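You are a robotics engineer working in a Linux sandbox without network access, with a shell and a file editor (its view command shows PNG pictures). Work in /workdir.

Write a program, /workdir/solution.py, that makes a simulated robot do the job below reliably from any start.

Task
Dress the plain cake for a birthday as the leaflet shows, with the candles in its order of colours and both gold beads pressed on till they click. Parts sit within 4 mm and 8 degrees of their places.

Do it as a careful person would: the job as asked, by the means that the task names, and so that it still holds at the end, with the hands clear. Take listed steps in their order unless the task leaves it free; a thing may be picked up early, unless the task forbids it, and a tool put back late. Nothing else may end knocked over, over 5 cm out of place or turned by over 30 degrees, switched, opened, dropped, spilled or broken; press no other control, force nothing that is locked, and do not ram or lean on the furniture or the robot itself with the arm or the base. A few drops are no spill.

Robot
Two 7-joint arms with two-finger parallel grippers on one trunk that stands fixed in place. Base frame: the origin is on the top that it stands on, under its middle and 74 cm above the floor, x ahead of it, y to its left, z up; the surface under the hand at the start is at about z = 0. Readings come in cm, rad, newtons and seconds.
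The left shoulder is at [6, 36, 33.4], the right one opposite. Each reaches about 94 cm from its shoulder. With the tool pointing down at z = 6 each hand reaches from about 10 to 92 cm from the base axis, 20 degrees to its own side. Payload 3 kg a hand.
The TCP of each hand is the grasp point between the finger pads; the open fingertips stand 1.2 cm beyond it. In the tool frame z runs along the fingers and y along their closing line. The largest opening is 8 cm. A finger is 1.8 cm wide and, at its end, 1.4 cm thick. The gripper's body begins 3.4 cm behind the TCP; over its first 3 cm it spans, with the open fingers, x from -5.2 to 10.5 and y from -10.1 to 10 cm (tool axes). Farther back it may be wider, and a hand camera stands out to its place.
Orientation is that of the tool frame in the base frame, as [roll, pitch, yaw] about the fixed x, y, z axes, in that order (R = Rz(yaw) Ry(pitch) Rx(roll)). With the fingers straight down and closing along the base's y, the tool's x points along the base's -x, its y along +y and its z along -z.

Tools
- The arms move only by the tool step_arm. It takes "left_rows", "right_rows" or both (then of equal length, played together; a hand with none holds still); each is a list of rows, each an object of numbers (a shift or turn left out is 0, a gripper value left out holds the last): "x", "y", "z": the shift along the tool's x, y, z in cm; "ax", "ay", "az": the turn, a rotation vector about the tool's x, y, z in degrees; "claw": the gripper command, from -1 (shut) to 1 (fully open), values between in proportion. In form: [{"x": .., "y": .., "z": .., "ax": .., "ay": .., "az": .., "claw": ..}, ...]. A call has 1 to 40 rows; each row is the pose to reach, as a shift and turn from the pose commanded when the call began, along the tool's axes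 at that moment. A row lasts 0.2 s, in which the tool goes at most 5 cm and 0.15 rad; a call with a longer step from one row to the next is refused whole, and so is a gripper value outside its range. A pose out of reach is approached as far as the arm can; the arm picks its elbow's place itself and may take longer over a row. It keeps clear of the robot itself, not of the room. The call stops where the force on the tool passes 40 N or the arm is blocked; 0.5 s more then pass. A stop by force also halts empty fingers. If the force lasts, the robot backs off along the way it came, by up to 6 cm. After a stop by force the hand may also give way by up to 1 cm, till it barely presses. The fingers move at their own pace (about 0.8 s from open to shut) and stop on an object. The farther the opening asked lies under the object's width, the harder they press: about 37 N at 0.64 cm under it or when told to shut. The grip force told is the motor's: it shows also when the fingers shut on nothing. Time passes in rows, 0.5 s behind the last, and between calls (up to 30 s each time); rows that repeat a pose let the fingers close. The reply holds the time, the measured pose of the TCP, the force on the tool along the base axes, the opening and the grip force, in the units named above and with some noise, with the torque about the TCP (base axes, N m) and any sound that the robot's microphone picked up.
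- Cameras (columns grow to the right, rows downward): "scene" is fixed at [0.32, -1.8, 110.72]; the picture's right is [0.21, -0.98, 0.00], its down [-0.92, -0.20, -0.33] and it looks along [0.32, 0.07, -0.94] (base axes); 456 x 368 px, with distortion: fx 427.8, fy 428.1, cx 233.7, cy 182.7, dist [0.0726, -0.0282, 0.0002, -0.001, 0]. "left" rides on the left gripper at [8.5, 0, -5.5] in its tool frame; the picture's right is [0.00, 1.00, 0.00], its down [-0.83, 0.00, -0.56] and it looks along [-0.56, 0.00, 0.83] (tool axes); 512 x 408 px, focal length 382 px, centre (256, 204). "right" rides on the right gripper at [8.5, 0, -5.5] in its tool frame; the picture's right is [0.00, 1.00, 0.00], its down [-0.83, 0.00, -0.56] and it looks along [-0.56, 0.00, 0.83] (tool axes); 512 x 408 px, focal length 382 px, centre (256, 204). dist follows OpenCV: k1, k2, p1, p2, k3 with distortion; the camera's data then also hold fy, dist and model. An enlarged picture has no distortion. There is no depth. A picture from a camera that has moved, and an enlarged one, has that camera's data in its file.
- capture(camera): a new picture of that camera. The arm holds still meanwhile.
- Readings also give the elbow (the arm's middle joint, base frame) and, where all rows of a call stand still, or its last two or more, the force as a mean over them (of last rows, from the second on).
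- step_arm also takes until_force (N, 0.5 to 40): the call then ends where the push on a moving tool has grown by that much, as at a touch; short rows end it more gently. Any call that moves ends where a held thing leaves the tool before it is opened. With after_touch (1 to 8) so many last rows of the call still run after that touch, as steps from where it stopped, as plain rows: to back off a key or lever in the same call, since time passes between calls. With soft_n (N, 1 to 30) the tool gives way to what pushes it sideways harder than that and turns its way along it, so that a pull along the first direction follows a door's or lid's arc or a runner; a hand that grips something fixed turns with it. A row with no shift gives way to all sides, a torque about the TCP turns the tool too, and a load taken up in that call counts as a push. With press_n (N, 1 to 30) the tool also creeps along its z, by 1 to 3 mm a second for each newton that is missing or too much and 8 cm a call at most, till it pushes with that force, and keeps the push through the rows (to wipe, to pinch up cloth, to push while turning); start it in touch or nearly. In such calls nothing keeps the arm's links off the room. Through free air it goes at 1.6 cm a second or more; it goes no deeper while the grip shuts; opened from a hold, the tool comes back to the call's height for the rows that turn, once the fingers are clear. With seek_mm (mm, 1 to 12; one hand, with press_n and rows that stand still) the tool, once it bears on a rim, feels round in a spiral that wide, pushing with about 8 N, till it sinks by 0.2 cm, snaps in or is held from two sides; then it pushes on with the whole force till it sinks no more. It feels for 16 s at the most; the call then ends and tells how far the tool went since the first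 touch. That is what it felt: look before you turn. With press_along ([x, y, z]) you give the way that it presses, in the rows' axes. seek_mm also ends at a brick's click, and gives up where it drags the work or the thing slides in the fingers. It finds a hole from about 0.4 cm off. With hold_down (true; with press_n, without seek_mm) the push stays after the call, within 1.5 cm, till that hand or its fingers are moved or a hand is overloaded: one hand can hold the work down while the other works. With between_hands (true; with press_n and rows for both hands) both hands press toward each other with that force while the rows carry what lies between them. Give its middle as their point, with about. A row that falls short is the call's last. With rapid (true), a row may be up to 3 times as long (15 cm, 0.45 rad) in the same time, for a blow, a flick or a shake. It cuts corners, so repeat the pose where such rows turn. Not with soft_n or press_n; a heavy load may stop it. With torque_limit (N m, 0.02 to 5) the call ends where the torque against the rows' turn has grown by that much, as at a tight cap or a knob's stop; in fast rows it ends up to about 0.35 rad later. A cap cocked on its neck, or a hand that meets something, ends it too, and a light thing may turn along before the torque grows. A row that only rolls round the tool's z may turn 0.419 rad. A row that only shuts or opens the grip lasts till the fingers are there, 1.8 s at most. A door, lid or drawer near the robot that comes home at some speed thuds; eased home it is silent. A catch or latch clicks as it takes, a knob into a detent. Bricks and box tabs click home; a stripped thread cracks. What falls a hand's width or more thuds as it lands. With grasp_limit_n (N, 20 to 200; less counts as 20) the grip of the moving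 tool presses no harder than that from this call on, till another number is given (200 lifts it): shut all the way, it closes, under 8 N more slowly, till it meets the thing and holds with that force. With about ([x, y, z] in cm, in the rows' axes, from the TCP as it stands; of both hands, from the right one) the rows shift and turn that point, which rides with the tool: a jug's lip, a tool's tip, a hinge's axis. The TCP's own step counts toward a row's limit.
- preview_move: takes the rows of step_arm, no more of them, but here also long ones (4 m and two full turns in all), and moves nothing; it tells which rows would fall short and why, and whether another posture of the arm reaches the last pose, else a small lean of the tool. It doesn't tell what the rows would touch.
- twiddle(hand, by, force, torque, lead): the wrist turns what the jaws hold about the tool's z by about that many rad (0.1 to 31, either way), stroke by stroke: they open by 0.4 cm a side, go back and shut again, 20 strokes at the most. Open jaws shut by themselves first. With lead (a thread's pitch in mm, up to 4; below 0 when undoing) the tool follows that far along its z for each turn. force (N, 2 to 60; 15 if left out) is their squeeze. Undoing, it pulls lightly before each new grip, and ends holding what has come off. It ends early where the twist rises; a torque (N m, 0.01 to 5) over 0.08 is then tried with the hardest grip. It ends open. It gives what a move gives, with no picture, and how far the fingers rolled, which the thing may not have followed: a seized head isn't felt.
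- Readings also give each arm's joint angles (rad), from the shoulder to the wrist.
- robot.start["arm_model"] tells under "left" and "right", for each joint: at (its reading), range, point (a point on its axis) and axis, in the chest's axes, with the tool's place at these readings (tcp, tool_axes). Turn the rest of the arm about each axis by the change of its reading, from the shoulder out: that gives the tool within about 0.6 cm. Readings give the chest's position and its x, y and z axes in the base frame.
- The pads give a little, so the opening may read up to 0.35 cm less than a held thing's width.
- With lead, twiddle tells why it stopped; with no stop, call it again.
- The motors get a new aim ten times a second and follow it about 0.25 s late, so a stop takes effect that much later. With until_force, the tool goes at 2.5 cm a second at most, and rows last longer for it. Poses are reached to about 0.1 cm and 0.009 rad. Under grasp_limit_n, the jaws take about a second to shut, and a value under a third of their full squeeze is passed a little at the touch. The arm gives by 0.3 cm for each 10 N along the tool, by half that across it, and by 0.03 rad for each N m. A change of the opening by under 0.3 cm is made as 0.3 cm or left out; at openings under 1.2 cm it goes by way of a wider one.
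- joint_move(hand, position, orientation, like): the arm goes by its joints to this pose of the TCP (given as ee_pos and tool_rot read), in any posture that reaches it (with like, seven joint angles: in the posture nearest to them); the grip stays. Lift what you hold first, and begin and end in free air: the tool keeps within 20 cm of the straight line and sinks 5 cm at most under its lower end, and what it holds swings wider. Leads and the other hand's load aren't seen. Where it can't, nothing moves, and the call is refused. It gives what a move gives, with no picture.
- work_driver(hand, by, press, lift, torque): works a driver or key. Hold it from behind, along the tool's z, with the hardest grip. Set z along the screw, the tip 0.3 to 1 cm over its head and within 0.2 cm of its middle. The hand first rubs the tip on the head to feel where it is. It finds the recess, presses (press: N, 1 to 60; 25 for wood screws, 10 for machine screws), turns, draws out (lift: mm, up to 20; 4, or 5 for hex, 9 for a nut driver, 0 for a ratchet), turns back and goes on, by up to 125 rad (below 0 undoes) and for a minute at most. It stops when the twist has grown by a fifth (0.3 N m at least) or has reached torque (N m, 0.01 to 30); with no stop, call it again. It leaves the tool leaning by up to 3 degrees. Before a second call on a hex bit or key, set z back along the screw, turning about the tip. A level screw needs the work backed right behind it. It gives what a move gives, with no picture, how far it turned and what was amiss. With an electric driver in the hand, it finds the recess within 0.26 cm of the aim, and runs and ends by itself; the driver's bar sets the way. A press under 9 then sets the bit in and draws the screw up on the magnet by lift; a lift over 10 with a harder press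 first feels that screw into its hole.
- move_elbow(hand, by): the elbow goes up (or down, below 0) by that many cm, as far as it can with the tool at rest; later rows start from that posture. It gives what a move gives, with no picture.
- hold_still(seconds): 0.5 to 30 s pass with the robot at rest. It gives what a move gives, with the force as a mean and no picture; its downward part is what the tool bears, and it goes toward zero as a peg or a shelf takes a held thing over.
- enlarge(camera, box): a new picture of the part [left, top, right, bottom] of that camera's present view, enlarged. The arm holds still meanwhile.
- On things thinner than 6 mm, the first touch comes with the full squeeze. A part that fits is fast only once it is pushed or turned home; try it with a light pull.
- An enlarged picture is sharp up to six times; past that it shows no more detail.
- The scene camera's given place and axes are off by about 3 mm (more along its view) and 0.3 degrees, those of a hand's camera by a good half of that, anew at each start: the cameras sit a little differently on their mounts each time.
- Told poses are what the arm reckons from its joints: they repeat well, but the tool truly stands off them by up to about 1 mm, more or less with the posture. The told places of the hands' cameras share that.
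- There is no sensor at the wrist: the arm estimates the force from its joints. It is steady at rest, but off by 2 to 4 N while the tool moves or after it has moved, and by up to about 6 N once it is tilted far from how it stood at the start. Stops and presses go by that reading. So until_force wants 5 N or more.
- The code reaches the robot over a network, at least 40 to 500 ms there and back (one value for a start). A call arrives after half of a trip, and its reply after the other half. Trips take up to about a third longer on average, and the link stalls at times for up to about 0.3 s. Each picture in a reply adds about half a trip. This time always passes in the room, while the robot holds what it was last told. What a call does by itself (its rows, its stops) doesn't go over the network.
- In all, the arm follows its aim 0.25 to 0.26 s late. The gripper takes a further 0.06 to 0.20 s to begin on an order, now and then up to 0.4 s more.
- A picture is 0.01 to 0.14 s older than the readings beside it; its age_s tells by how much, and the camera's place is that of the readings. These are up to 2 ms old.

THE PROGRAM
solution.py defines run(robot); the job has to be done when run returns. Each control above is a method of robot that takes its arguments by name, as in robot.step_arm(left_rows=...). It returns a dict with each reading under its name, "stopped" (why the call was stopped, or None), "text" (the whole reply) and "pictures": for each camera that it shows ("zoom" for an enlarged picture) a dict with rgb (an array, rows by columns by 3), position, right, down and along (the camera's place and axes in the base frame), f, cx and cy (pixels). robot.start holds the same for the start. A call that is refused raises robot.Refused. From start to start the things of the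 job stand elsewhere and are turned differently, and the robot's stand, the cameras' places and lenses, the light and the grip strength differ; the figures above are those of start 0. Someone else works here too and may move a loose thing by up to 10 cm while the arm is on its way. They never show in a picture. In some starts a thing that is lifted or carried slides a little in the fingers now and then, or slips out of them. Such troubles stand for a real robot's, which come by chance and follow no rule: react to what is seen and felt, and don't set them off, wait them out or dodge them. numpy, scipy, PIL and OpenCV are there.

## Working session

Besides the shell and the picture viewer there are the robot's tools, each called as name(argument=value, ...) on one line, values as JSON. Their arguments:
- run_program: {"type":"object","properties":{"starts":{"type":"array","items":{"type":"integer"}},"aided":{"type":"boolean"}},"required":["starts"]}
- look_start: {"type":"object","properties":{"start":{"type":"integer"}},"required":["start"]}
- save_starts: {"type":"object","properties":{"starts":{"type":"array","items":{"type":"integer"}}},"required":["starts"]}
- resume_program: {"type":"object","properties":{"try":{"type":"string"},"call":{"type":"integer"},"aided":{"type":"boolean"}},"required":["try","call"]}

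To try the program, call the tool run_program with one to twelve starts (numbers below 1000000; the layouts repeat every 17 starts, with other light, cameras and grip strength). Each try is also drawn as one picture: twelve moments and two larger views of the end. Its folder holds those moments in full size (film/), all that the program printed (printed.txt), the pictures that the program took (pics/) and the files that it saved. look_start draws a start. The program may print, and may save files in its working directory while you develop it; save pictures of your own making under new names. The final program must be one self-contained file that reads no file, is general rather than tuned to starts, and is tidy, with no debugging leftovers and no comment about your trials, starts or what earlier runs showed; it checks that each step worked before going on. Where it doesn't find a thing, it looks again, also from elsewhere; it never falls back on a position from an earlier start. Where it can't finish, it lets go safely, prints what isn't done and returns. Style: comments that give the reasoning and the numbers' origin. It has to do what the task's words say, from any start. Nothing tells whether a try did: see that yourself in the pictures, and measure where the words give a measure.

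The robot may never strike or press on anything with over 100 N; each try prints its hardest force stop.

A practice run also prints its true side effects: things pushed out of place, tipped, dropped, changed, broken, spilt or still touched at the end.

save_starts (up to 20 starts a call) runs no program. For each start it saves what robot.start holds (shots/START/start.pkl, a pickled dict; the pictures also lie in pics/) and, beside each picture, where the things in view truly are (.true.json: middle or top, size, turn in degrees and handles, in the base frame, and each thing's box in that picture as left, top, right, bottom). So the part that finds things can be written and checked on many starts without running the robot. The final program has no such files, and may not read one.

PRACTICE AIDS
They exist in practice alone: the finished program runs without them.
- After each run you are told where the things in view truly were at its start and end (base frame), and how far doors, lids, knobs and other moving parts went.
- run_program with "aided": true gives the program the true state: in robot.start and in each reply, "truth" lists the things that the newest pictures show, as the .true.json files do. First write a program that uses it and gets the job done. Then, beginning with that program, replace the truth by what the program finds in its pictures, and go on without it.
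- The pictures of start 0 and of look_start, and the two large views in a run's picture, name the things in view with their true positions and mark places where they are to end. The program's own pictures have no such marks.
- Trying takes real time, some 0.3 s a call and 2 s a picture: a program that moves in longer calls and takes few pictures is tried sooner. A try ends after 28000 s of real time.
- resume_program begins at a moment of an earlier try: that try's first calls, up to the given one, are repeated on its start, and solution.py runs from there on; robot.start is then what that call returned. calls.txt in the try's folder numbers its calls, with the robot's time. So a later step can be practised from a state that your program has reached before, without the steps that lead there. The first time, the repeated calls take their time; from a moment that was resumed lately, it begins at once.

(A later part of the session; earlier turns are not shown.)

```bash
cd /workdir && cat src/p1_base.py src/p2_fit.py
```

```text
import contextlib
import functools
import itertools
import re
from typing import NamedTuple

import cv2
import numpy as np
from scipy.optimize import linear_sum_assignment
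from scipy.spatial.transform import Rotation

# ---------------------------------------------------------------- geometry
# Lengths are in cm, angles in rad unless written with DEG. A pose is a 4 x 4 matrix.

DEG = np.pi / 180
EX, EY, EZ = np.eye(3)
norm = np.linalg.norm


class Trouble(Exception):
    """A step did not work out; the caller looks again and tries anew."""


class Blocked(Trouble):
    """An arm could not get to, or past, a posture."""

    def __init__(self, side, joints):
        super().__init__(f'the {side} arm cannot get there')
        self.side, self.joints = side, joints


def unit(v):
    v = np.asarray(v, float)
    return v / (norm(v, axis=-1, keepdims=True) + 1e-12)


def turn(vector):
    return Rotation.from_rotvec(vector).as_matrix()


def turn_z(angle):
    c, s, o = np.cos(angle), np.sin(angle), np.zeros(np.shape(angle))
    return np.stack([c, -s, o, s, c, o, o, o, o + 1], -1).reshape(np.shape(angle) + (3, 3))


def turn_y(angle):
    c, s, o = np.cos(angle), np.sin(angle), np.zeros(np.shape(angle))
    return np.stack([c, o, s, o, o + 1, o, -s, o, c], -1).reshape(np.shape(angle) + (3, 3))


def pose(position=(0, 0, 0), rotation=np.eye(3)):
    position, rotation = np.asarray(position, float), np.asarray(rotation, float)
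    out = np.zeros(np.broadcast_shapes(position.shape[:-1], rotation.shape[:-2]) + (4, 4))
    out[..., :3, :3], out[..., :3, 3], out[..., 3, 3] = rotation, position, 1
    return out


def inverse(T):
    back = np.swapaxes(T[..., :3, :3], -1, -2)
    return pose(-(back @ T[..., :3, 3:])[..., 0], back)


def apply(T, points):
    """Points (n x 3, or one) moved by a pose or by a stack of poses."""
    points = np.asarray(points, float)
    if points.ndim == 1:
        return T[..., :3, :3] @ points + T[..., :3, 3]
    return points @ np.swapaxes(T[..., :3, :3], -1, -2) + T[..., None, :3, 3]


def shifted(T, by):
    out = np.array(T)
    out[..., :3, 3] += by
    return out


def angle_between(a, b):
    return np.arccos(np.clip(np.sum(unit(a) * unit(b), -1), -1, 1))


def direction(azimuth, from_up):
    return np.array([np.cos(azimuth) * np.sin(from_up), np.sin(azimuth) * np.sin(from_up), np.cos(from_up)])


def corners(low, high):
    return np.array(list(itertools.product(*zip(low, high))), float)


def along_line(a, b, step):
    """Points from a to b, at most step apart."""
    return np.linspace(a, b, int(np.ceil(norm(np.subtract(b, a)) / step)) + 1)


# ---------------------------------------------------------------- edge models
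# Things are found by laying the edges of a model over a picture and moving the model till they agree.

class Lathe:
    """A solid of revolution about z. Its profile runs from the axis at the foot round to the axis at the top.

    A profile row is (radius, height, crease, rough): crease weighs the circle there where it is no outline
    (0: not seen), and rough is how far the real surface strays from the model up to the next row.
    """
    CELL = 0.02

    def __init__(self, profile, at=(0, 0, 0)):
        self.profile, self.at = np.array(profile, float), np.array(at, float)
        self.r, self.z, self.crease, self.rough = self.profile.T
        self.normal = unit(np.stack([np.diff(self.z), -np.diff(self.r)], 1))
        self.low = np.array([-self.r.max(), -self.r.max(), self.z.min()]) + at
        self.high = np.array([self.r.max(), self.r.max(), self.z.max()]) + at
        outline = np.stack([self.r, self.z - self.z.min()], 1) / self.CELL
        section = np.zeros(np.ceil(outline.max(0)[::-1]).astype(int) + 2, np.uint8)
        cv2.fillPoly(section, [np.round(outline).astype(np.int32)], 1)
        # Shrunk by two cells, so that a point on the surface does not hide itself.
        self.section = cv2.erode(np.pad(section, ((2, 0), (0, 0))), np.ones((5, 5), np.uint8))[2:] > 0

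    def radius_at(self, heights):
        """The outer radius at these heights, 0 beyond the ends."""
        share = (np.asarray(heights)[..., None] - self.z[:-1]) / (np.diff(self.z) + 1e-9)
        return np.where((share >= 0) & (share <= 1), self.r[:-1] + share * np.diff(self.r), 0).max(-1)

    def edges(self, eye, step):
        """Rows of (point, tangent, weight, rough) for outlines and creases, hidden or not."""
        eye = eye - self.at
        reach, bearing = np.hypot(eye[0], eye[1]) + 1e-9, np.arctan2(eye[1], eye[0])
        out, up = self.normal.T
        # A face is turned to the eye where out * reach * cos(azimuth - bearing) exceeds this.
        level = out * self.r[:-1] + up * (self.z[:-1] - eye[2])
        rows = []
        for i in np.flatnonzero(np.abs(level) < out * reach):
            count = max(1, round(np.hypot(self.r[i + 1] - self.r[i], self.z[i + 1] - self.z[i]) / step))
            for azimuth in bearing + np.arccos(level[i] / (out[i] * reach)) * np.array([1, -1]):
                a, b = ([self.r[k] * np.cos(azimuth), self.r[k] * np.sin(azimuth), self.z[k]] for k in (i, i + 1))
                rows.append(line_edges(a, b, count, 1, self.rough[i]))
        for i in range(1, len(self.r) - 1):
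            circle = circle_edges((0, 0, self.z[i]), self.r[i], step, 1, max(self.rough[i - 1:i + 1]))
            toward = (circle[:, 0] * eye[0] + circle[:, 1] * eye[1]) / self.r[i]
            before, after = out[i - 1] * toward > level[i - 1], out[i] * toward > level[i]
            convex = out[i - 1] * up[i] > up[i - 1] * out[i]
            circle[:, 6] = np.where(before & after, self.crease[i], (before ^ after) & convex)
            rows.append(circle[circle[:, 6] > 0])
        rows = np.vstack(rows)
        rows[:, :3] += self.at
        return rows

    def hides(self, points, eye):
        way = unit(eye - points)
        near, far = slab(points, way, self.low, self.high)
        hidden = np.zeros(len(points), bool)
        hit = far > near
        t = near[hit, None] + (far - near)[hit, None] * np.linspace(0.02, 0.98, 32)
        p = points[hit, None] + way[hit, None] * t[..., None] - self.at
        row = np.clip(np.round((p[..., 2] - self.z.min()) / self.CELL).astype(int), 0, len(self.section) - 1)
        column = np.round(np.hypot(p[..., 0], p[..., 1]) / self.CELL).astype(int)
        hidden[hit] = self.section[row, np.minimum(column, self.section.shape[1] - 1)].any(1)
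        return hidden


class Block:
    """A box that hides what lies behind it."""

    def __init__(self, low, high):
        self.low, self.high = np.array(low, float), np.array(high, float)

    def hides(self, points, eye):
        near, far = slab(points, unit(eye - points), self.low + 0.02, self.high - 0.02)
        return (far > near) & (near < norm(eye - points, axis=1))


def slab(start, way, low, high):
    """How far along each ray it enters and leaves a box."""
    way = np.where(np.abs(way) < 1e-9, 1e-9, way)
    a, b = (np.asarray(low) - start) / way, (np.asarray(high) - start) / way
    return np.maximum(np.minimum(a, b).max(1), 0), np.maximum(a, b).min(1)


def line_edges(a, b, count, weight, rough):
    a, b = np.asarray(a, float), np.asarray(b, float)
    rows = np.empty((count, 8))
    rows[:, :3] = a + (b - a) * ((np.arange(count) + 0.5) / count)[:, None]
    rows[:, 3:6], rows[:, 6], rows[:, 7] = (b - a) / count, weight, rough
    return rows


def circle_edges(centre, radius, step, weight, rough):
    count = max(8, round(2 * np.pi * radius / step))
    a = np.arange(count) * 2 * np.pi / count
    rows = np.zeros((count, 8))
    rows[:, 0], rows[:, 1] = radius * np.cos(a), radius * np.sin(a)
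    rows[:, 3], rows[:, 4] = -rows[:, 1] * 2 * np.pi / count, rows[:, 0] * 2 * np.pi / count
    rows[:, :3] += centre
    rows[:, 6], rows[:, 7] = weight, rough
    return rows


class Shape:
    """Solids and drawn edges of one rigid thing. grain (cm) is the finest detail needed to recognise it."""

    def __init__(self, centre, grain, step, solids=(), chains=(), circles=(), rough=0.0):
        self.centre, self.grain, self.step, self.solids = np.array(centre, float), grain, step, list(solids)
        self.size_doubt = 0.0       # the share by which it may look larger or smaller than the model
        drawn = [line_edges(a, b, max(1, round(norm(np.subtract(b, a)) / step)), 1, rough)
                 for chain in chains for a, b in zip(chain, chain[1:])]
        drawn += [circle_edges(at, radius, step, 1, rough) for at, radius in circles]
        self.drawn = np.vstack(drawn + [np.zeros((0, 8))])
        extremes = np.vstack([self.drawn[:, :3]] + [corners(solid.low, solid.high) for solid in self.solids])
        self.box = corners(extremes.min(0), extremes.max(0))
        self.reach = norm(extremes - self.centre, axis=1).max()

    def hides(self, T, points, eye):
        back = inverse(T)
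        points, eye = apply(back, points), apply(back, eye)
        hidden = np.zeros(len(points), bool)
        for solid in self.solids:
            hidden |= solid.hides(points, eye)
        return hidden

    def visible_edges(self, T, eye, screens):
        """The edges, in the base frame, that neither the thing itself nor a (shape, pose) in screens hides."""
        own_eye = apply(inverse(T), eye)
        rows = np.vstack([self.drawn] + [s.edges(own_eye, self.step) for s in self.solids if isinstance(s, Lathe)])
        rows[:, :3], rows[:, 3:6] = apply(T, rows[:, :3]), rows[:, 3:6] @ T[:3, :3].T
        sight = unit(apply(T, self.centre) - eye)
        for shape, place in [(self, T)] + screens:
            if norm(np.cross(apply(place, shape.centre) - eye, sight)) < shape.reach + self.reach:
                rows = rows[~shape.hides(place, rows[:, :3], eye)]
        return rows


class View:
    """A picture with its camera's pose (x right, y down, z ahead) and the things known to be in the way."""
    # Brightness and two colour differences. Colour counts more, because shadows change it least.
    CHANNELS = np.array([[1 / 3, 1 / 3, 1 / 3], [1.1, -1.1, 0], [0.55, 0.55, -1.1]], np.float32)

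    def __init__(self, rgb, camera, f, middle, screens=()):
        self.rgb, self.camera, self.f, self.middle = rgb, camera, f, np.array(middle, float)
        self.eye, self.size, self.screens = camera[:3, 3], np.array(rgb.shape[1::-1]), list(screens)
        self._levels, self._maps = {}, {}

    def project(self, points):
        p = apply(inverse(self.camera), points)
        return self.middle + self.f * p[..., :2] / np.maximum(p[..., 2:], 0.1)

    def ray(self, pixels):
        p = (np.asarray(pixels, float) - self.middle) / self.f
        return np.concatenate([p, np.ones_like(p[..., :1])], -1) @ self.camera[:3, :3].T

    def on_level(self, pixels, height):
        ray = self.ray(pixels)
        return self.eye + ray * (height - self.eye[2]) / np.minimum(ray[..., 2:], -1e-3)

    def shows(self, pixels, border=0):
        return ((pixels >= border) & (pixels <= self.size - 1 - border)).all(-1)

    def pixels_per_cm(self, point):
        return self.f / max((point - self.eye) @ self.camera[:3, 2], 1)

    def slopes(self, level):
        """Colour gradients relative to the brightness, in the picture shrunk by 2 ** level."""
        if level not in self._levels:
            small = cv2.resize(self.rgb.astype(np.float32), None, fx=0.5 ** level, fy=0.5 ** level,
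                               interpolation=cv2.INTER_AREA)
            image = cv2.GaussianBlur(cv2.transform(small, self.CHANNELS), (0, 0), 0.7 if level else 1.0)
            light = cv2.blur(image[..., 0], (7, 7))[..., None] + 25
            gx, gy = (cv2.Sobel(image, -1, dx, 1 - dx, scale=1 / 8) / light for dx in (1, 0))
            self._levels[level] = np.stack([(gx * gx).sum(2), (gx * gy).sum(2), (gy * gy).sum(2)], -1)
        return self._levels[level]

    def edge_maps(self, level):
        """For 12 directions of an edge's normal: how clearly such an edge runs within a pixel of each place."""
        if level not in self._maps:
            maps = [clearness(edge_strength(self.slopes(level), np.cos(a), np.sin(a)))
                    for a in np.arange(12) * np.pi / 12]
            self._maps[level] = np.array([cv2.GaussianBlur(m, (0, 0), 0.6) for m in maps], np.float32)
        return self._maps[level]

    def pixel_motion(self, points, pivot):
        """How the pixels of points move with a shift and a small turn about the pivot: n x 2 x 6."""
        p = apply(inverse(self.camera), points)
        axes = self.camera[:3, :3].T
        shift = self.f / p[:, 2, None, None] * (axes[:2] - (p[:, :2] / p[:, 2:])[..., None] * axes[2])
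        return np.concatenate([shift, np.cross((points - pivot)[:, None], shift)], 2)


def edge_strength(slopes, nx, ny):
    """The gradient across an edge with this normal, less the gradient along it."""
    xx, xy, yy = np.moveaxis(slopes, -1, 0)
    across = np.maximum(xx * nx * nx + 2 * xy * nx * ny + yy * ny * ny, 0)
    return np.maximum(np.sqrt(across) - 1.5 * np.sqrt(np.maximum(xx + yy - across, 0)), 0)


def clearness(strength):
    """0 for grain and shading (about 1 % a pixel), near 1 for a real edge (5 % and more)."""
    return strength ** 2 / (strength ** 2 + 0.025 ** 2)


class Estimate:
    """A thing's pose and what is unknown about it.

    The columns of spread are one-sigma changes (shift, then turn about the shape's centre). What no column
    holds stays fixed: that is how "stands on the table" or "lies between the pads" is told to the fit.
    """

    def __init__(self, shape, T, spread):
        self.shape, self.T, self.spread = shape, T, spread
        self.support = 0.0      # the share of the model's visible edges that the last picture bore out
        self.evidence = 0.0     # cm of edge borne out less cm of edge missed, over all pictures
        self.exposed = 0.0      # cm of edge that the last picture should have shown

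    @classmethod
    def about(cls, shape, T, shift, tilt, pivot=None):
        """With these sigmas (one or three each) along the frame's axes and about them, through the pivot."""
        spread = np.diag(np.concatenate([np.broadcast_to(shift, 3), np.broadcast_to(tilt, 3)]))
        if pivot is not None:
            spread[:3, 3:] = np.cross(spread[3:, 3:], apply(T, shape.centre) - pivot).T
        return cls(shape, T, spread)

    @property
    def centre(self):
        return apply(self.T, self.shape.centre)

    def changed(self, amounts, spread=None):
        change, pivot = self.spread @ amounts, self.centre
        T = pose(pivot + change[:3], turn(change[3:])) @ shifted(self.T, -pivot)
        out = Estimate(self.shape, T, self.spread if spread is None else spread)
        out.support, out.evidence = self.support, self.evidence
        return out

    def moved(self, by):
        out = Estimate(self.shape, by @ self.T, np.kron(np.eye(2), by[:3, :3]) @ self.spread)
        out.support, out.evidence = self.support, self.evidence
        return out

    def favoured(self, evidence):
        self.evidence = evidence
        return self

    def loosened(self, shift, tilt=0.0):
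        """The same, less certain by that much."""
        wider = np.hstack([self.spread, Estimate.about(self.shape, self.T, shift, tilt).spread])
        return self.changed(np.zeros(self.spread.shape[1]), np.linalg.qr(wider.T, mode='r').T)

    def with_point_at(self, point, height, sigma):
        """Updated by the knowledge that this point of it lies at that height."""
        row = np.append(EZ, np.cross(point - self.centre, EZ)) @ self.spread / sigma
        cover = np.linalg.inv(np.outer(row, row) + np.eye(len(row)))
        return self.changed(cover @ row * (height - point[2]) / sigma, self.spread @ np.linalg.cholesky(cover))

    def in_view(self, view, screens):
        """Visible edges: points, pixels, normals in the picture, weights (cm as seen) and roughness (pixels)."""
        rows = self.shape.visible_edges(self.T, view.eye, view.screens + list(screens))
        pixels = view.project(rows[:, :3])
        rows, pixels = rows[view.shows(pixels, 3)], pixels[view.shows(pixels, 3)]
        run, scale = view.project(rows[:, :3] + rows[:, 3:6]) - pixels, view.pixels_per_cm(self.centre)
        normals = unit(np.stack([run[:, 1], -run[:, 0]], 1))
        return rows[:, :3], pixels, normals, rows[:, 6] * norm(run, axis=1) / scale, rows[:, 7] * scale

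    def coarse_level(self, view):
        return int(max(0, np.round(np.log2(view.pixels_per_cm(self.centre) * self.shape.grain))))

    def slid(self, view, screens=()):
        """Shifted across the picture, within three sigmas, to where most edges agree; with a rough score."""
        level = self.coarse_level(view)
        maps, k = view.edge_maps(level), 0.5 ** level
        _, pixels, normals, weights, _ = self.in_view(view, screens)
        motion = view.pixel_motion(self.centre[None], self.centre)[0] @ self.spread * k
        cover = motion @ motion.T + 0.5 * np.eye(2)
        rx, ry = np.minimum(np.ceil(3 * np.sqrt(np.diag(cover))), 60).astype(int)
        maps = np.pad(maps, ((0, 0), (ry, ry + 1), (rx, rx + 1)))
        bins = np.round(np.arctan2(normals[:, 1], normals[:, 0]) * 12 / np.pi).astype(int) % 12
        score = np.zeros((2 * ry + 1, 2 * rx + 1), np.float32)
        for (x, y), b, w in zip(np.round((pixels + 0.5) * k - 0.5).astype(int), bins, weights):
            score += w * maps[b, y:y + 2 * ry + 1, x:x + 2 * rx + 1]
        shifts = np.stack(np.meshgrid(np.arange(-rx, rx + 1), np.arange(-ry, ry + 1)), -1)
        oddness = (shifts @ np.linalg.inv(cover) * shifts).sum(2)
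        score -= (0.35 + 0.01 * oddness) * weights.sum()
        best = np.unravel_index(np.argmax(score), score.shape)
        return motion.T @ np.linalg.solve(cover - 0.49 * np.eye(2), shifts[best]), score[best]

    def fitted(self, views, amounts=None, screens=()):
        """Moved till its edges lie on those of the views, from coarse to fine (reweighted least squares)."""
        # An error in size looks like one in distance. So a shift along the line of sight is fitted too, and dropped.
        seeming = np.append(self.shape.size_doubt * (self.centre - views[0].eye), np.zeros(3))
        free, count = Estimate(self.shape, self.T, np.column_stack([self.spread, seeming])), self.spread.shape[1] + 1
        amounts = np.zeros(count) if amounts is None else np.append(amounts, 0)
        for finer, window in ((0, 2.5), (0, 1.5), (1, 2.0), (1, 1.5), (2, 2.0), (3, 1.5), (3, 1.2)):
            now = free.changed(amounts)
            found = [now.offsets(view, screens, max(0, now.coarse_level(view) - finer), window) for view in views]
            motion, offset, weight, clear, scale = (np.concatenate(column) for column in zip(*found))
            motion = motion @ free.spread
            # Neighbouring edge points err alike, so all together count as 30 independent ones.
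            trust = 30 * weight * clear / (weight.sum() + 1e-9)
            step = np.zeros(count)
            for width in (3.0, 2.0, 1.5):
                w = trust / (1 + ((offset - motion @ step) / width) ** 2) ** 2
                knowledge = motion.T * w @ motion + np.eye(count)
                step = np.linalg.solve(knowledge, motion.T @ (w * offset) - amounts)
            amounts = amounts + step
        borne_out = weight @ (clear / (1 + ((offset - motion @ step) / 1.5) ** 4))
        out = self.changed(amounts[:-1], self.spread @ np.linalg.cholesky(np.linalg.inv(knowledge)[:-1, :-1]))
        out.support, out.exposed = borne_out / (weight.sum() + 1e-9), weight.sum()
        out.evidence += borne_out - weight.sum() * (0.4 + 0.005 * amounts @ amounts)
        return out

    def offsets(self, view, screens, level, window):
        """For each edge point, how far along its normal the picture's edge lies, in units of the expected error."""
        points, pixels, normals, weights, rough = self.in_view(view, screens)
        if not len(points):
            return np.zeros((0, 6)), *np.zeros((4, 0))
        k = 0.5 ** level
        window, error = np.hypot(window, rough * k), np.hypot(0.7, rough * k)
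        steps = np.arange(-int(2.5 * window.max()) - 3, int(2.5 * window.max()) + 4)
        places = (((pixels + 0.5) * k - 0.5)[:, None] + steps[:, None] * normals[:, None]).astype(np.float32)
        slopes = cv2.remap(view.slopes(level), places, None, cv2.INTER_LINEAR)
        strength = edge_strength(slopes, normals[:, :1], normals[:, 1:])
        # An edge is a narrow peak; shading and gleams are wide, and cancel against their values 3 pixels aside.
        before, middle, after = strength[:, 2:-4], strength[:, 3:-3], strength[:, 4:-2]
        sharp = np.maximum(middle - (strength[:, :-6] + strength[:, 6:]) / 2, 0)
        merit = ((middle >= before) & (middle > after)) * clearness(1.5 * sharp) * sharp ** 0.2
        merit *= np.exp(-0.5 * (steps[3:-3] / window[:, None]) ** 2)
        i = np.arange(len(points)), np.argmax(merit, 1)
        peak = 0.5 * (before[i] - after[i]) / np.minimum(before[i] - 2 * middle[i] + after[i], -1e-9)
        offset = steps[3:-3][i[1]] + np.clip(peak, -0.5, 0.5)
        motion = np.einsum('ni,nij->nj', normals, view.pixel_motion(points, self.centre)) * k
        return motion / error[:, None], offset / error, weights, clearness(1.5 * sharp[i]) * (merit[i] > 0), error


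def best_fits(guesses, view, keep, screens=()):
    """The guesses that suit the view best after fitting, the best first."""
    slid = [(guess, *guess.slid(view, screens)) for guess in guesses]
    slid.sort(key=lambda entry: -entry[2] - entry[0].evidence)
    fits = [guess.fitted([view], amounts, screens) for guess, amounts, _ in slid[:keep]]
    return sorted(fits, key=lambda fit: -fit.evidence)
```

```bash
cd /workdir && cat src/p3_body.py
```

```text
# ---------------------------------------------------------------- the robot's body
# The links and ranges are those of robot.start["arm_model"], written for the right arm with all joints at zero.
# The left arm is the same with its four rolling joints counted the other way round.

SHOULDER = {'left': np.array([6, 36, 33.39]), 'right': np.array([6, -36, 33.39])}
OTHER = {'left': 'right', 'right': 'left'}
SENSE = {'left': np.array([-1, 1, -1, 1, -1, 1, -1]), 'right': np.ones(7)}
UPPER_ARM, FOREARM, WRIST = np.array([[8.25, 0, 31.6], [-8.25, 0, 38.4], [-8.8, 0, 20.7]])
# Joint 4 stops short of the stretched arm, and joints 2, 3 and 5 short of postures that bring the arm near itself.
LOWEST, HIGHEST = np.array([[-2.862, -0.95, -1.5, 0.6, -2.4, -0.576, -3.648],
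                            [2.862, 1.728, 1.5, 3.037, 2.4, 3.124, 2.077]])
# Balls (x, y, z, radius) that enclose the three links, each from its first joint.
LINK_BALLS = [np.array(balls, float) for balls in (
    [(0, 0, 23, 7), (4, 0, 28, 7.5)],
    [(0, 0, 0, 9), (-8.25, 0, 10, 7), (-8.25, 0, 19, 7), (-8.25, 0, 28, 7.5)],
    [(0, 5, 0, 7), (0, -5, 0, 7), (-8.8, 0, -1, 6), (-8.8, 0, 5, 5.5)])]

# The hand as boxes in the tool frame, mirrored in y: lowest corner, highest corner, whether it moves with the
# finger (then y counts from the pad), and the margin kept round it, which grows with the distance from the TCP.
HAND = np.array([
    (-0.9, 0, -0.9, 0.9, 1.45, 1.2, 1, 0),          # fingertip, with the pad as its inner face
    (-1.05, 0.75, -3.5, 1.05, 2.65, -0.6, 1, 0.1),  # finger
    (-2.4, 0, -5, 2.4, 10.2, -3.4, 0, 0.3),         # body, in three slices
    (-2.8, 0, -7, 2.8, 10.2, -5, 0, 0.3),
    (-3.2, 0, -10.5, 3.2, 10.2, -7, 0, 0.3),
    (-5.2, 0, -7.9, -3.1, 1.65, -4.3, 0, 0.2),      # box on its back
    (2.4, 0, -10, 8, 1.2, -5.5, 0, 0.4),            # camera's stalk
    (7.4, 0, -8.2, 10.7, 1.3, -4.6, 0, 0.4),        # camera
    (-4.6, 0, -17, 4.6, 9.5, -10.5, 0, 0.8)])       # last link
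PAD_LOW, PAD_HIGH = HAND[0, [0, 2]], HAND[0, [3, 5]]
PADS = EZ * 0.3     # the middle of the pads, about which a held part turns

# The hand's camera as told (x right, y down, z ahead), and the slope of half its picture's height.
CAMERA_LEAN = np.arctan2(0.5625, 0.8268)
MOUNT = pose((8.51, 0, -5.555), turn_y(-CAMERA_LEAN) @ turn_z(np.pi / 2))
HALF_VIEW = np.array([256, 204]) / 382


def tool_rotation(yaw, pitch):
    """Fingers down, closing line level. At yaw 0 the camera is on the robot's side; pitch lowers the camera."""
    return turn_z(yaw) @ turn_y(np.pi - np.asarray(pitch))


def hand_outline():
    """Points along the edges of the hand's boxes: rows of x, y, z, the finger's side (or 0) and the margin."""
    rows = []
    for box in HAND:
        ends = corners(box[:3] if box[6] else box[:3] - EY * box[4], box[3:6])
        lines = [along_line(a, b, 0.7 if box[6] else 2.2) for a, b in itertools.combinations(ends, 2)
                 if np.count_nonzero(a != b) == 1]
        points = np.unique(np.vstack(lines), axis=0)
        rows += [[x, y * side, z, box[6] * side, box[7]] for x, y, z in points for side in (1, -1)[:1 + int(box[6])]]
    return np.array(rows, np.float32)


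HAND_OUTLINE = hand_outline()
FINGERTIPS = HAND_OUTLINE[:, 4] == 0


def hand_boxes(opening):
    boxes = []
    for box in HAND:
        if box[6]:
            low, high = box[:3] + EY * opening / 2, box[3:6] + EY * opening / 2
            boxes += [(low, high), (low - EY * (low[1] + high[1]), high - EY * (low[1] + high[1]))]
        else:
            boxes.append((box[:3] - EY * box[4], box[3:6]))
    return boxes


def room_to_hand(points, openings, boxes=HAND):
    """How far points (... x n x 3, in the tool frame) are from the hand and its margins."""
    x, y, z = np.moveaxis(points, -1, 0)
    room = np.full(x.shape, np.inf, x.dtype)
    for box in boxes.astype(x.dtype):
        gaps = (np.maximum(np.maximum(box[i] - v, v - box[i + 3]), 0)
                for i, v in enumerate((x, np.abs(y) - box[6] * openings / 2, z)))
        room = np.minimum(room, np.sqrt(sum(gap * gap for gap in gaps)) - box[7])
    return room


def moved_balls(T, balls):
    centres = apply(T, balls[:, :3])
    return np.concatenate([centres, np.broadcast_to(balls[:, 3:], centres.shape[:-1] + (1,))], -1)


def forward(side, joints):
    """The tool's poses and the balls round the arm at these joint angles."""
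    q = np.moveaxis(joints * SENSE[side], -1, 0)
    upper = pose(SHOULDER[side], turn_z(q[0]) @ turn_y(q[1]) @ turn_z(q[2]))
    fore = upper @ pose(UPPER_ARM, turn_y(q[3]))
    wrist = fore @ pose(FOREARM, turn_z(q[4]) @ turn_y(q[5]))
    balls = np.concatenate([moved_balls(T, b) for T, b in zip((upper, fore, wrist), LINK_BALLS)], -2)
    return wrist @ pose(WRIST, turn_z(q[6])), balls


def apart(side, a, b):
    """How far any part of an arm in one posture is from where it is in another."""
    tools, balls = forward(side, np.array([a, b]))
    points = np.concatenate([balls[..., :3], apply(tools, [10 * EX, 10 * EY, -10 * EY])], 1)
    return norm(points[0] - points[1], axis=1).max()


def postures(side, tools, count):
    """For each tool pose, joint angles that reach it and their costs (inf where there are none).

    The arm has one joint to spare, so the last one is stepped through count values and the rest follow in closed form.
    """
    q7 = np.linspace(LOWEST[6], HIGHEST[6], count) * SENSE[side][6]
    R6 = tools[..., None, :3, :3] @ turn_z(-q7)
    to_wrist = tools[..., None, :3, 3] - R6 @ WRIST - SHOULDER[side]
    seen = np.einsum('...ij,...i->...j', R6, to_wrist)
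    a, b, span = norm(UPPER_ARM), norm(FOREARM), norm(to_wrist, axis=-1)
    with np.errstate(invalid='ignore'):
        q4 = np.arccos((span ** 2 - a * a - b * b) / (2 * a * b)) + np.arcsin(8.25 / a) + np.arcsin(8.25 / b)
        folded = turn_y(-q4) @ UPPER_ARM + FOREARM
        roll = np.arcsin(-seen[..., 1] / folded[..., 0])
    # The robot keeps a wrist some 25 cm, and the last link some 21 cm, off the other arm's shoulder.
    near = ((to_wrist + SHOULDER[side], 28), (tools[..., None, :3, 3] - 18 * tools[..., None, :3, 2], 25))
    crossing = sum(0.5 * np.maximum(least - norm(point - SHOULDER[OTHER[side]], axis=-1), 0) for point, least in near)
    found = []
    for q5 in (roll, np.copysign(np.pi, roll) - roll):
        q6 = np.arctan2(folded[..., 0] * np.cos(q5), folded[..., 2]) - np.arctan2(seen[..., 0], seen[..., 2])
        R3 = R6 @ turn_y(-q6) @ turn_z(-q5) @ turn_y(-q4)
        way = np.where(R3[..., 2, 0] < 0, 1, -1)
        q1, q3 = (np.arctan2(way * y, way * x) for y, x in ((R3[..., 1, 2], R3[..., 0, 2]),
                                                            (R3[..., 2, 1], -R3[..., 2, 0])))
        q2 = way * np.arccos(np.clip(R3[..., 2, 2], -1, 1))
        q = np.stack([q1, q2, q3, q4, q5, (q6 + 1.8) % (2 * np.pi) - 1.8, q7 + 0 * q1], -1) * SENSE[side]
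        spare = np.minimum(q - LOWEST, HIGHEST - q)
        # Far from the stops, little twisted, the elbow high and the wrist well off the shoulder.
        cost = (0.06 / np.maximum(spare, 0.01)).sum(-1) + 0.08 * (q1 ** 2 + q3 ** 2 + q5 ** 2)
        cost += 0.02 * (a - R3[..., 2, :] @ UPPER_ARM) + 0.05 * np.maximum(32 - span, 0) * (1 + q5 ** 2)
        found.append((q, np.where((spare > 0.08).all(-1) & (span > 22), cost + crossing, np.inf)))
    return np.concatenate([q for q, _ in found], -2), np.concatenate([cost for _, cost in found], -1)


def posture_costs(side, tools):
    """The cost of the best posture for each tool pose; nearly equal poses are worked out once."""
    keys = np.round(tools[:, :3].reshape(-1, 12) / np.tile([0.05, 0.05, 0.05, 3], 3))
    _, first, index = np.unique(keys, axis=0, return_index=True, return_inverse=True)
    return postures(side, tools[first], 48)[1].min(-1)[index.ravel()]


def posture_near(side, tool, joints):
    """The posture for a tool pose that lies nearest to these joint angles, or None."""
    q, cost = postures(side, tool, 300)
    q, cost = q[np.isfinite(cost)], cost[np.isfinite(cost)]
    return q[np.argmin(norm(q - joints, axis=1) + 0.1 * cost)] if len(q) else None


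class Prism:
    """A box with rounded upright edges; with the full radius, a cylinder."""

    def __init__(self, T, low, high, radius=0.0):
        self.middle = T @ pose(np.add(low, high) / 2)
        self.back = inverse(self.middle).astype(np.float32)
        self.half, self.radius = np.subtract(high, low).astype(np.float32) / 2, radius
        ends = apply(T, corners(low, high))
        self.low, self.high = ends.min(0), ends.max(0)

    def distance(self, points):
        beyond = np.abs(points @ self.back[:3, :3].T + self.back[:3, 3]) - self.half
        beside = np.hypot(*np.maximum(beyond[:, :2].T + self.radius, 0)) - self.radius
        return np.hypot(np.maximum(beside, 0), np.maximum(beyond[:, 2], 0))


class World:
    """What is in the way: the table (z = 0), prisms, balls, and the (side, posture) pairs that the robot has refused.

    Rooms are told up to a cap.
    """

    def __init__(self, prisms=(), balls=(), barred=()):
        self.prisms, self.balls, self.barred = list(prisms), np.reshape(balls, (-1, 4)), list(barred)

    def __add__(self, other):
        return World(self.prisms + other.prisms, np.vstack([self.balls, other.balls]), self.barred + other.barred)

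    def off_barred(self, side, joints):
        """How far (rad) postures are from each barred one of that arm."""
        return norm(joints[..., None, :] - np.reshape([q for s, q in self.barred if s == side], (-1, 7)), axis=-1)

    def allows(self, side, joints):
        return (self.off_barred(side, joints) > 0.5).all(-1)

    def room_to_prisms(self, points, cap):
        flat = points.reshape(-1, 3)
        room, low, high = np.minimum(flat[:, 2], cap), flat.min(0) - cap, flat.max(0) + cap
        for prism in self.prisms:
            if (prism.low < high).all() and (prism.high > low).all():
                near = np.flatnonzero(flat[:, 2] < prism.high[2] + cap)
                room[near] = np.minimum(room[near], prism.distance(flat[near]))
        return room.reshape(points.shape[:-1])

    def room(self, points, cap):
        """How far points are from everything."""
        to_balls = norm(points[..., None, :] - self.balls[:, :3], axis=-1) - self.balls[:, 3]
        return np.minimum(self.room_to_prisms(points, cap), to_balls.min(-1, initial=cap))

    def ball_room(self, balls, cap):
        return (self.room(balls[..., :3], cap + balls[..., 3].max()) - balls[..., 3]).min(-1)

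    def hand_room(self, tools, openings, cap):
        """For each tool pose: the room between fingertips and surfaces, and that everywhere else."""
        tools, rooms = tools.astype(np.float32), np.zeros((2, len(tools)))
        openings = np.broadcast_to(openings, len(tools)).astype(np.float32)[:, None]
        heights = tools[:, 2, :3] @ HAND_OUTLINE[:, :3].T + tools[:, 2, 3:]
        heights += tools[:, 2, 1:2] * openings / 2 * HAND_OUTLINE[:, 3]
        above = np.flatnonzero(heights.min(1) > 0)
        for i in np.array_split(above, len(above) // 200 + 1) if len(above) else ():
            points = apply(tools[i], HAND_OUTLINE[:, :3])
            points += (tools[i, :3, 1] * openings[i] / 2)[:, None] * HAND_OUTLINE[:, 3:4]
            room = self.room_to_prisms(points, cap + 1) - HAND_OUTLINE[:, 4]
            gaps = np.maximum(points.min((0, 1)) - self.balls[:, :3], self.balls[:, :3] - points.max((0, 1)))
            balls = self.balls[gaps.max(1) < self.balls[:, 3] + cap + 1].astype(np.float32)
            to_balls = room_to_hand(apply(inverse(tools[i]).astype(np.float32), balls[:, :3]), openings[i])
            rooms[0, i] = room[:, FINGERTIPS].min(1)
            rooms[1, i] = np.minimum(room[:, ~FINGERTIPS].min(1), (to_balls - balls[:, 3]).min(1, initial=cap))
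        return np.minimum(rooms, cap)

    def in_sight(self, eye, point, beyond):
        """Whether the line from the eye is free up to that far before the point."""
        return self.room(along_line(point + unit(eye - point) * beyond, eye, 0.5), 1).min() > 0.2


def hand_world(tool, opening):
    return World([Prism(tool, low, high) for low, high in hand_boxes(opening)])
```

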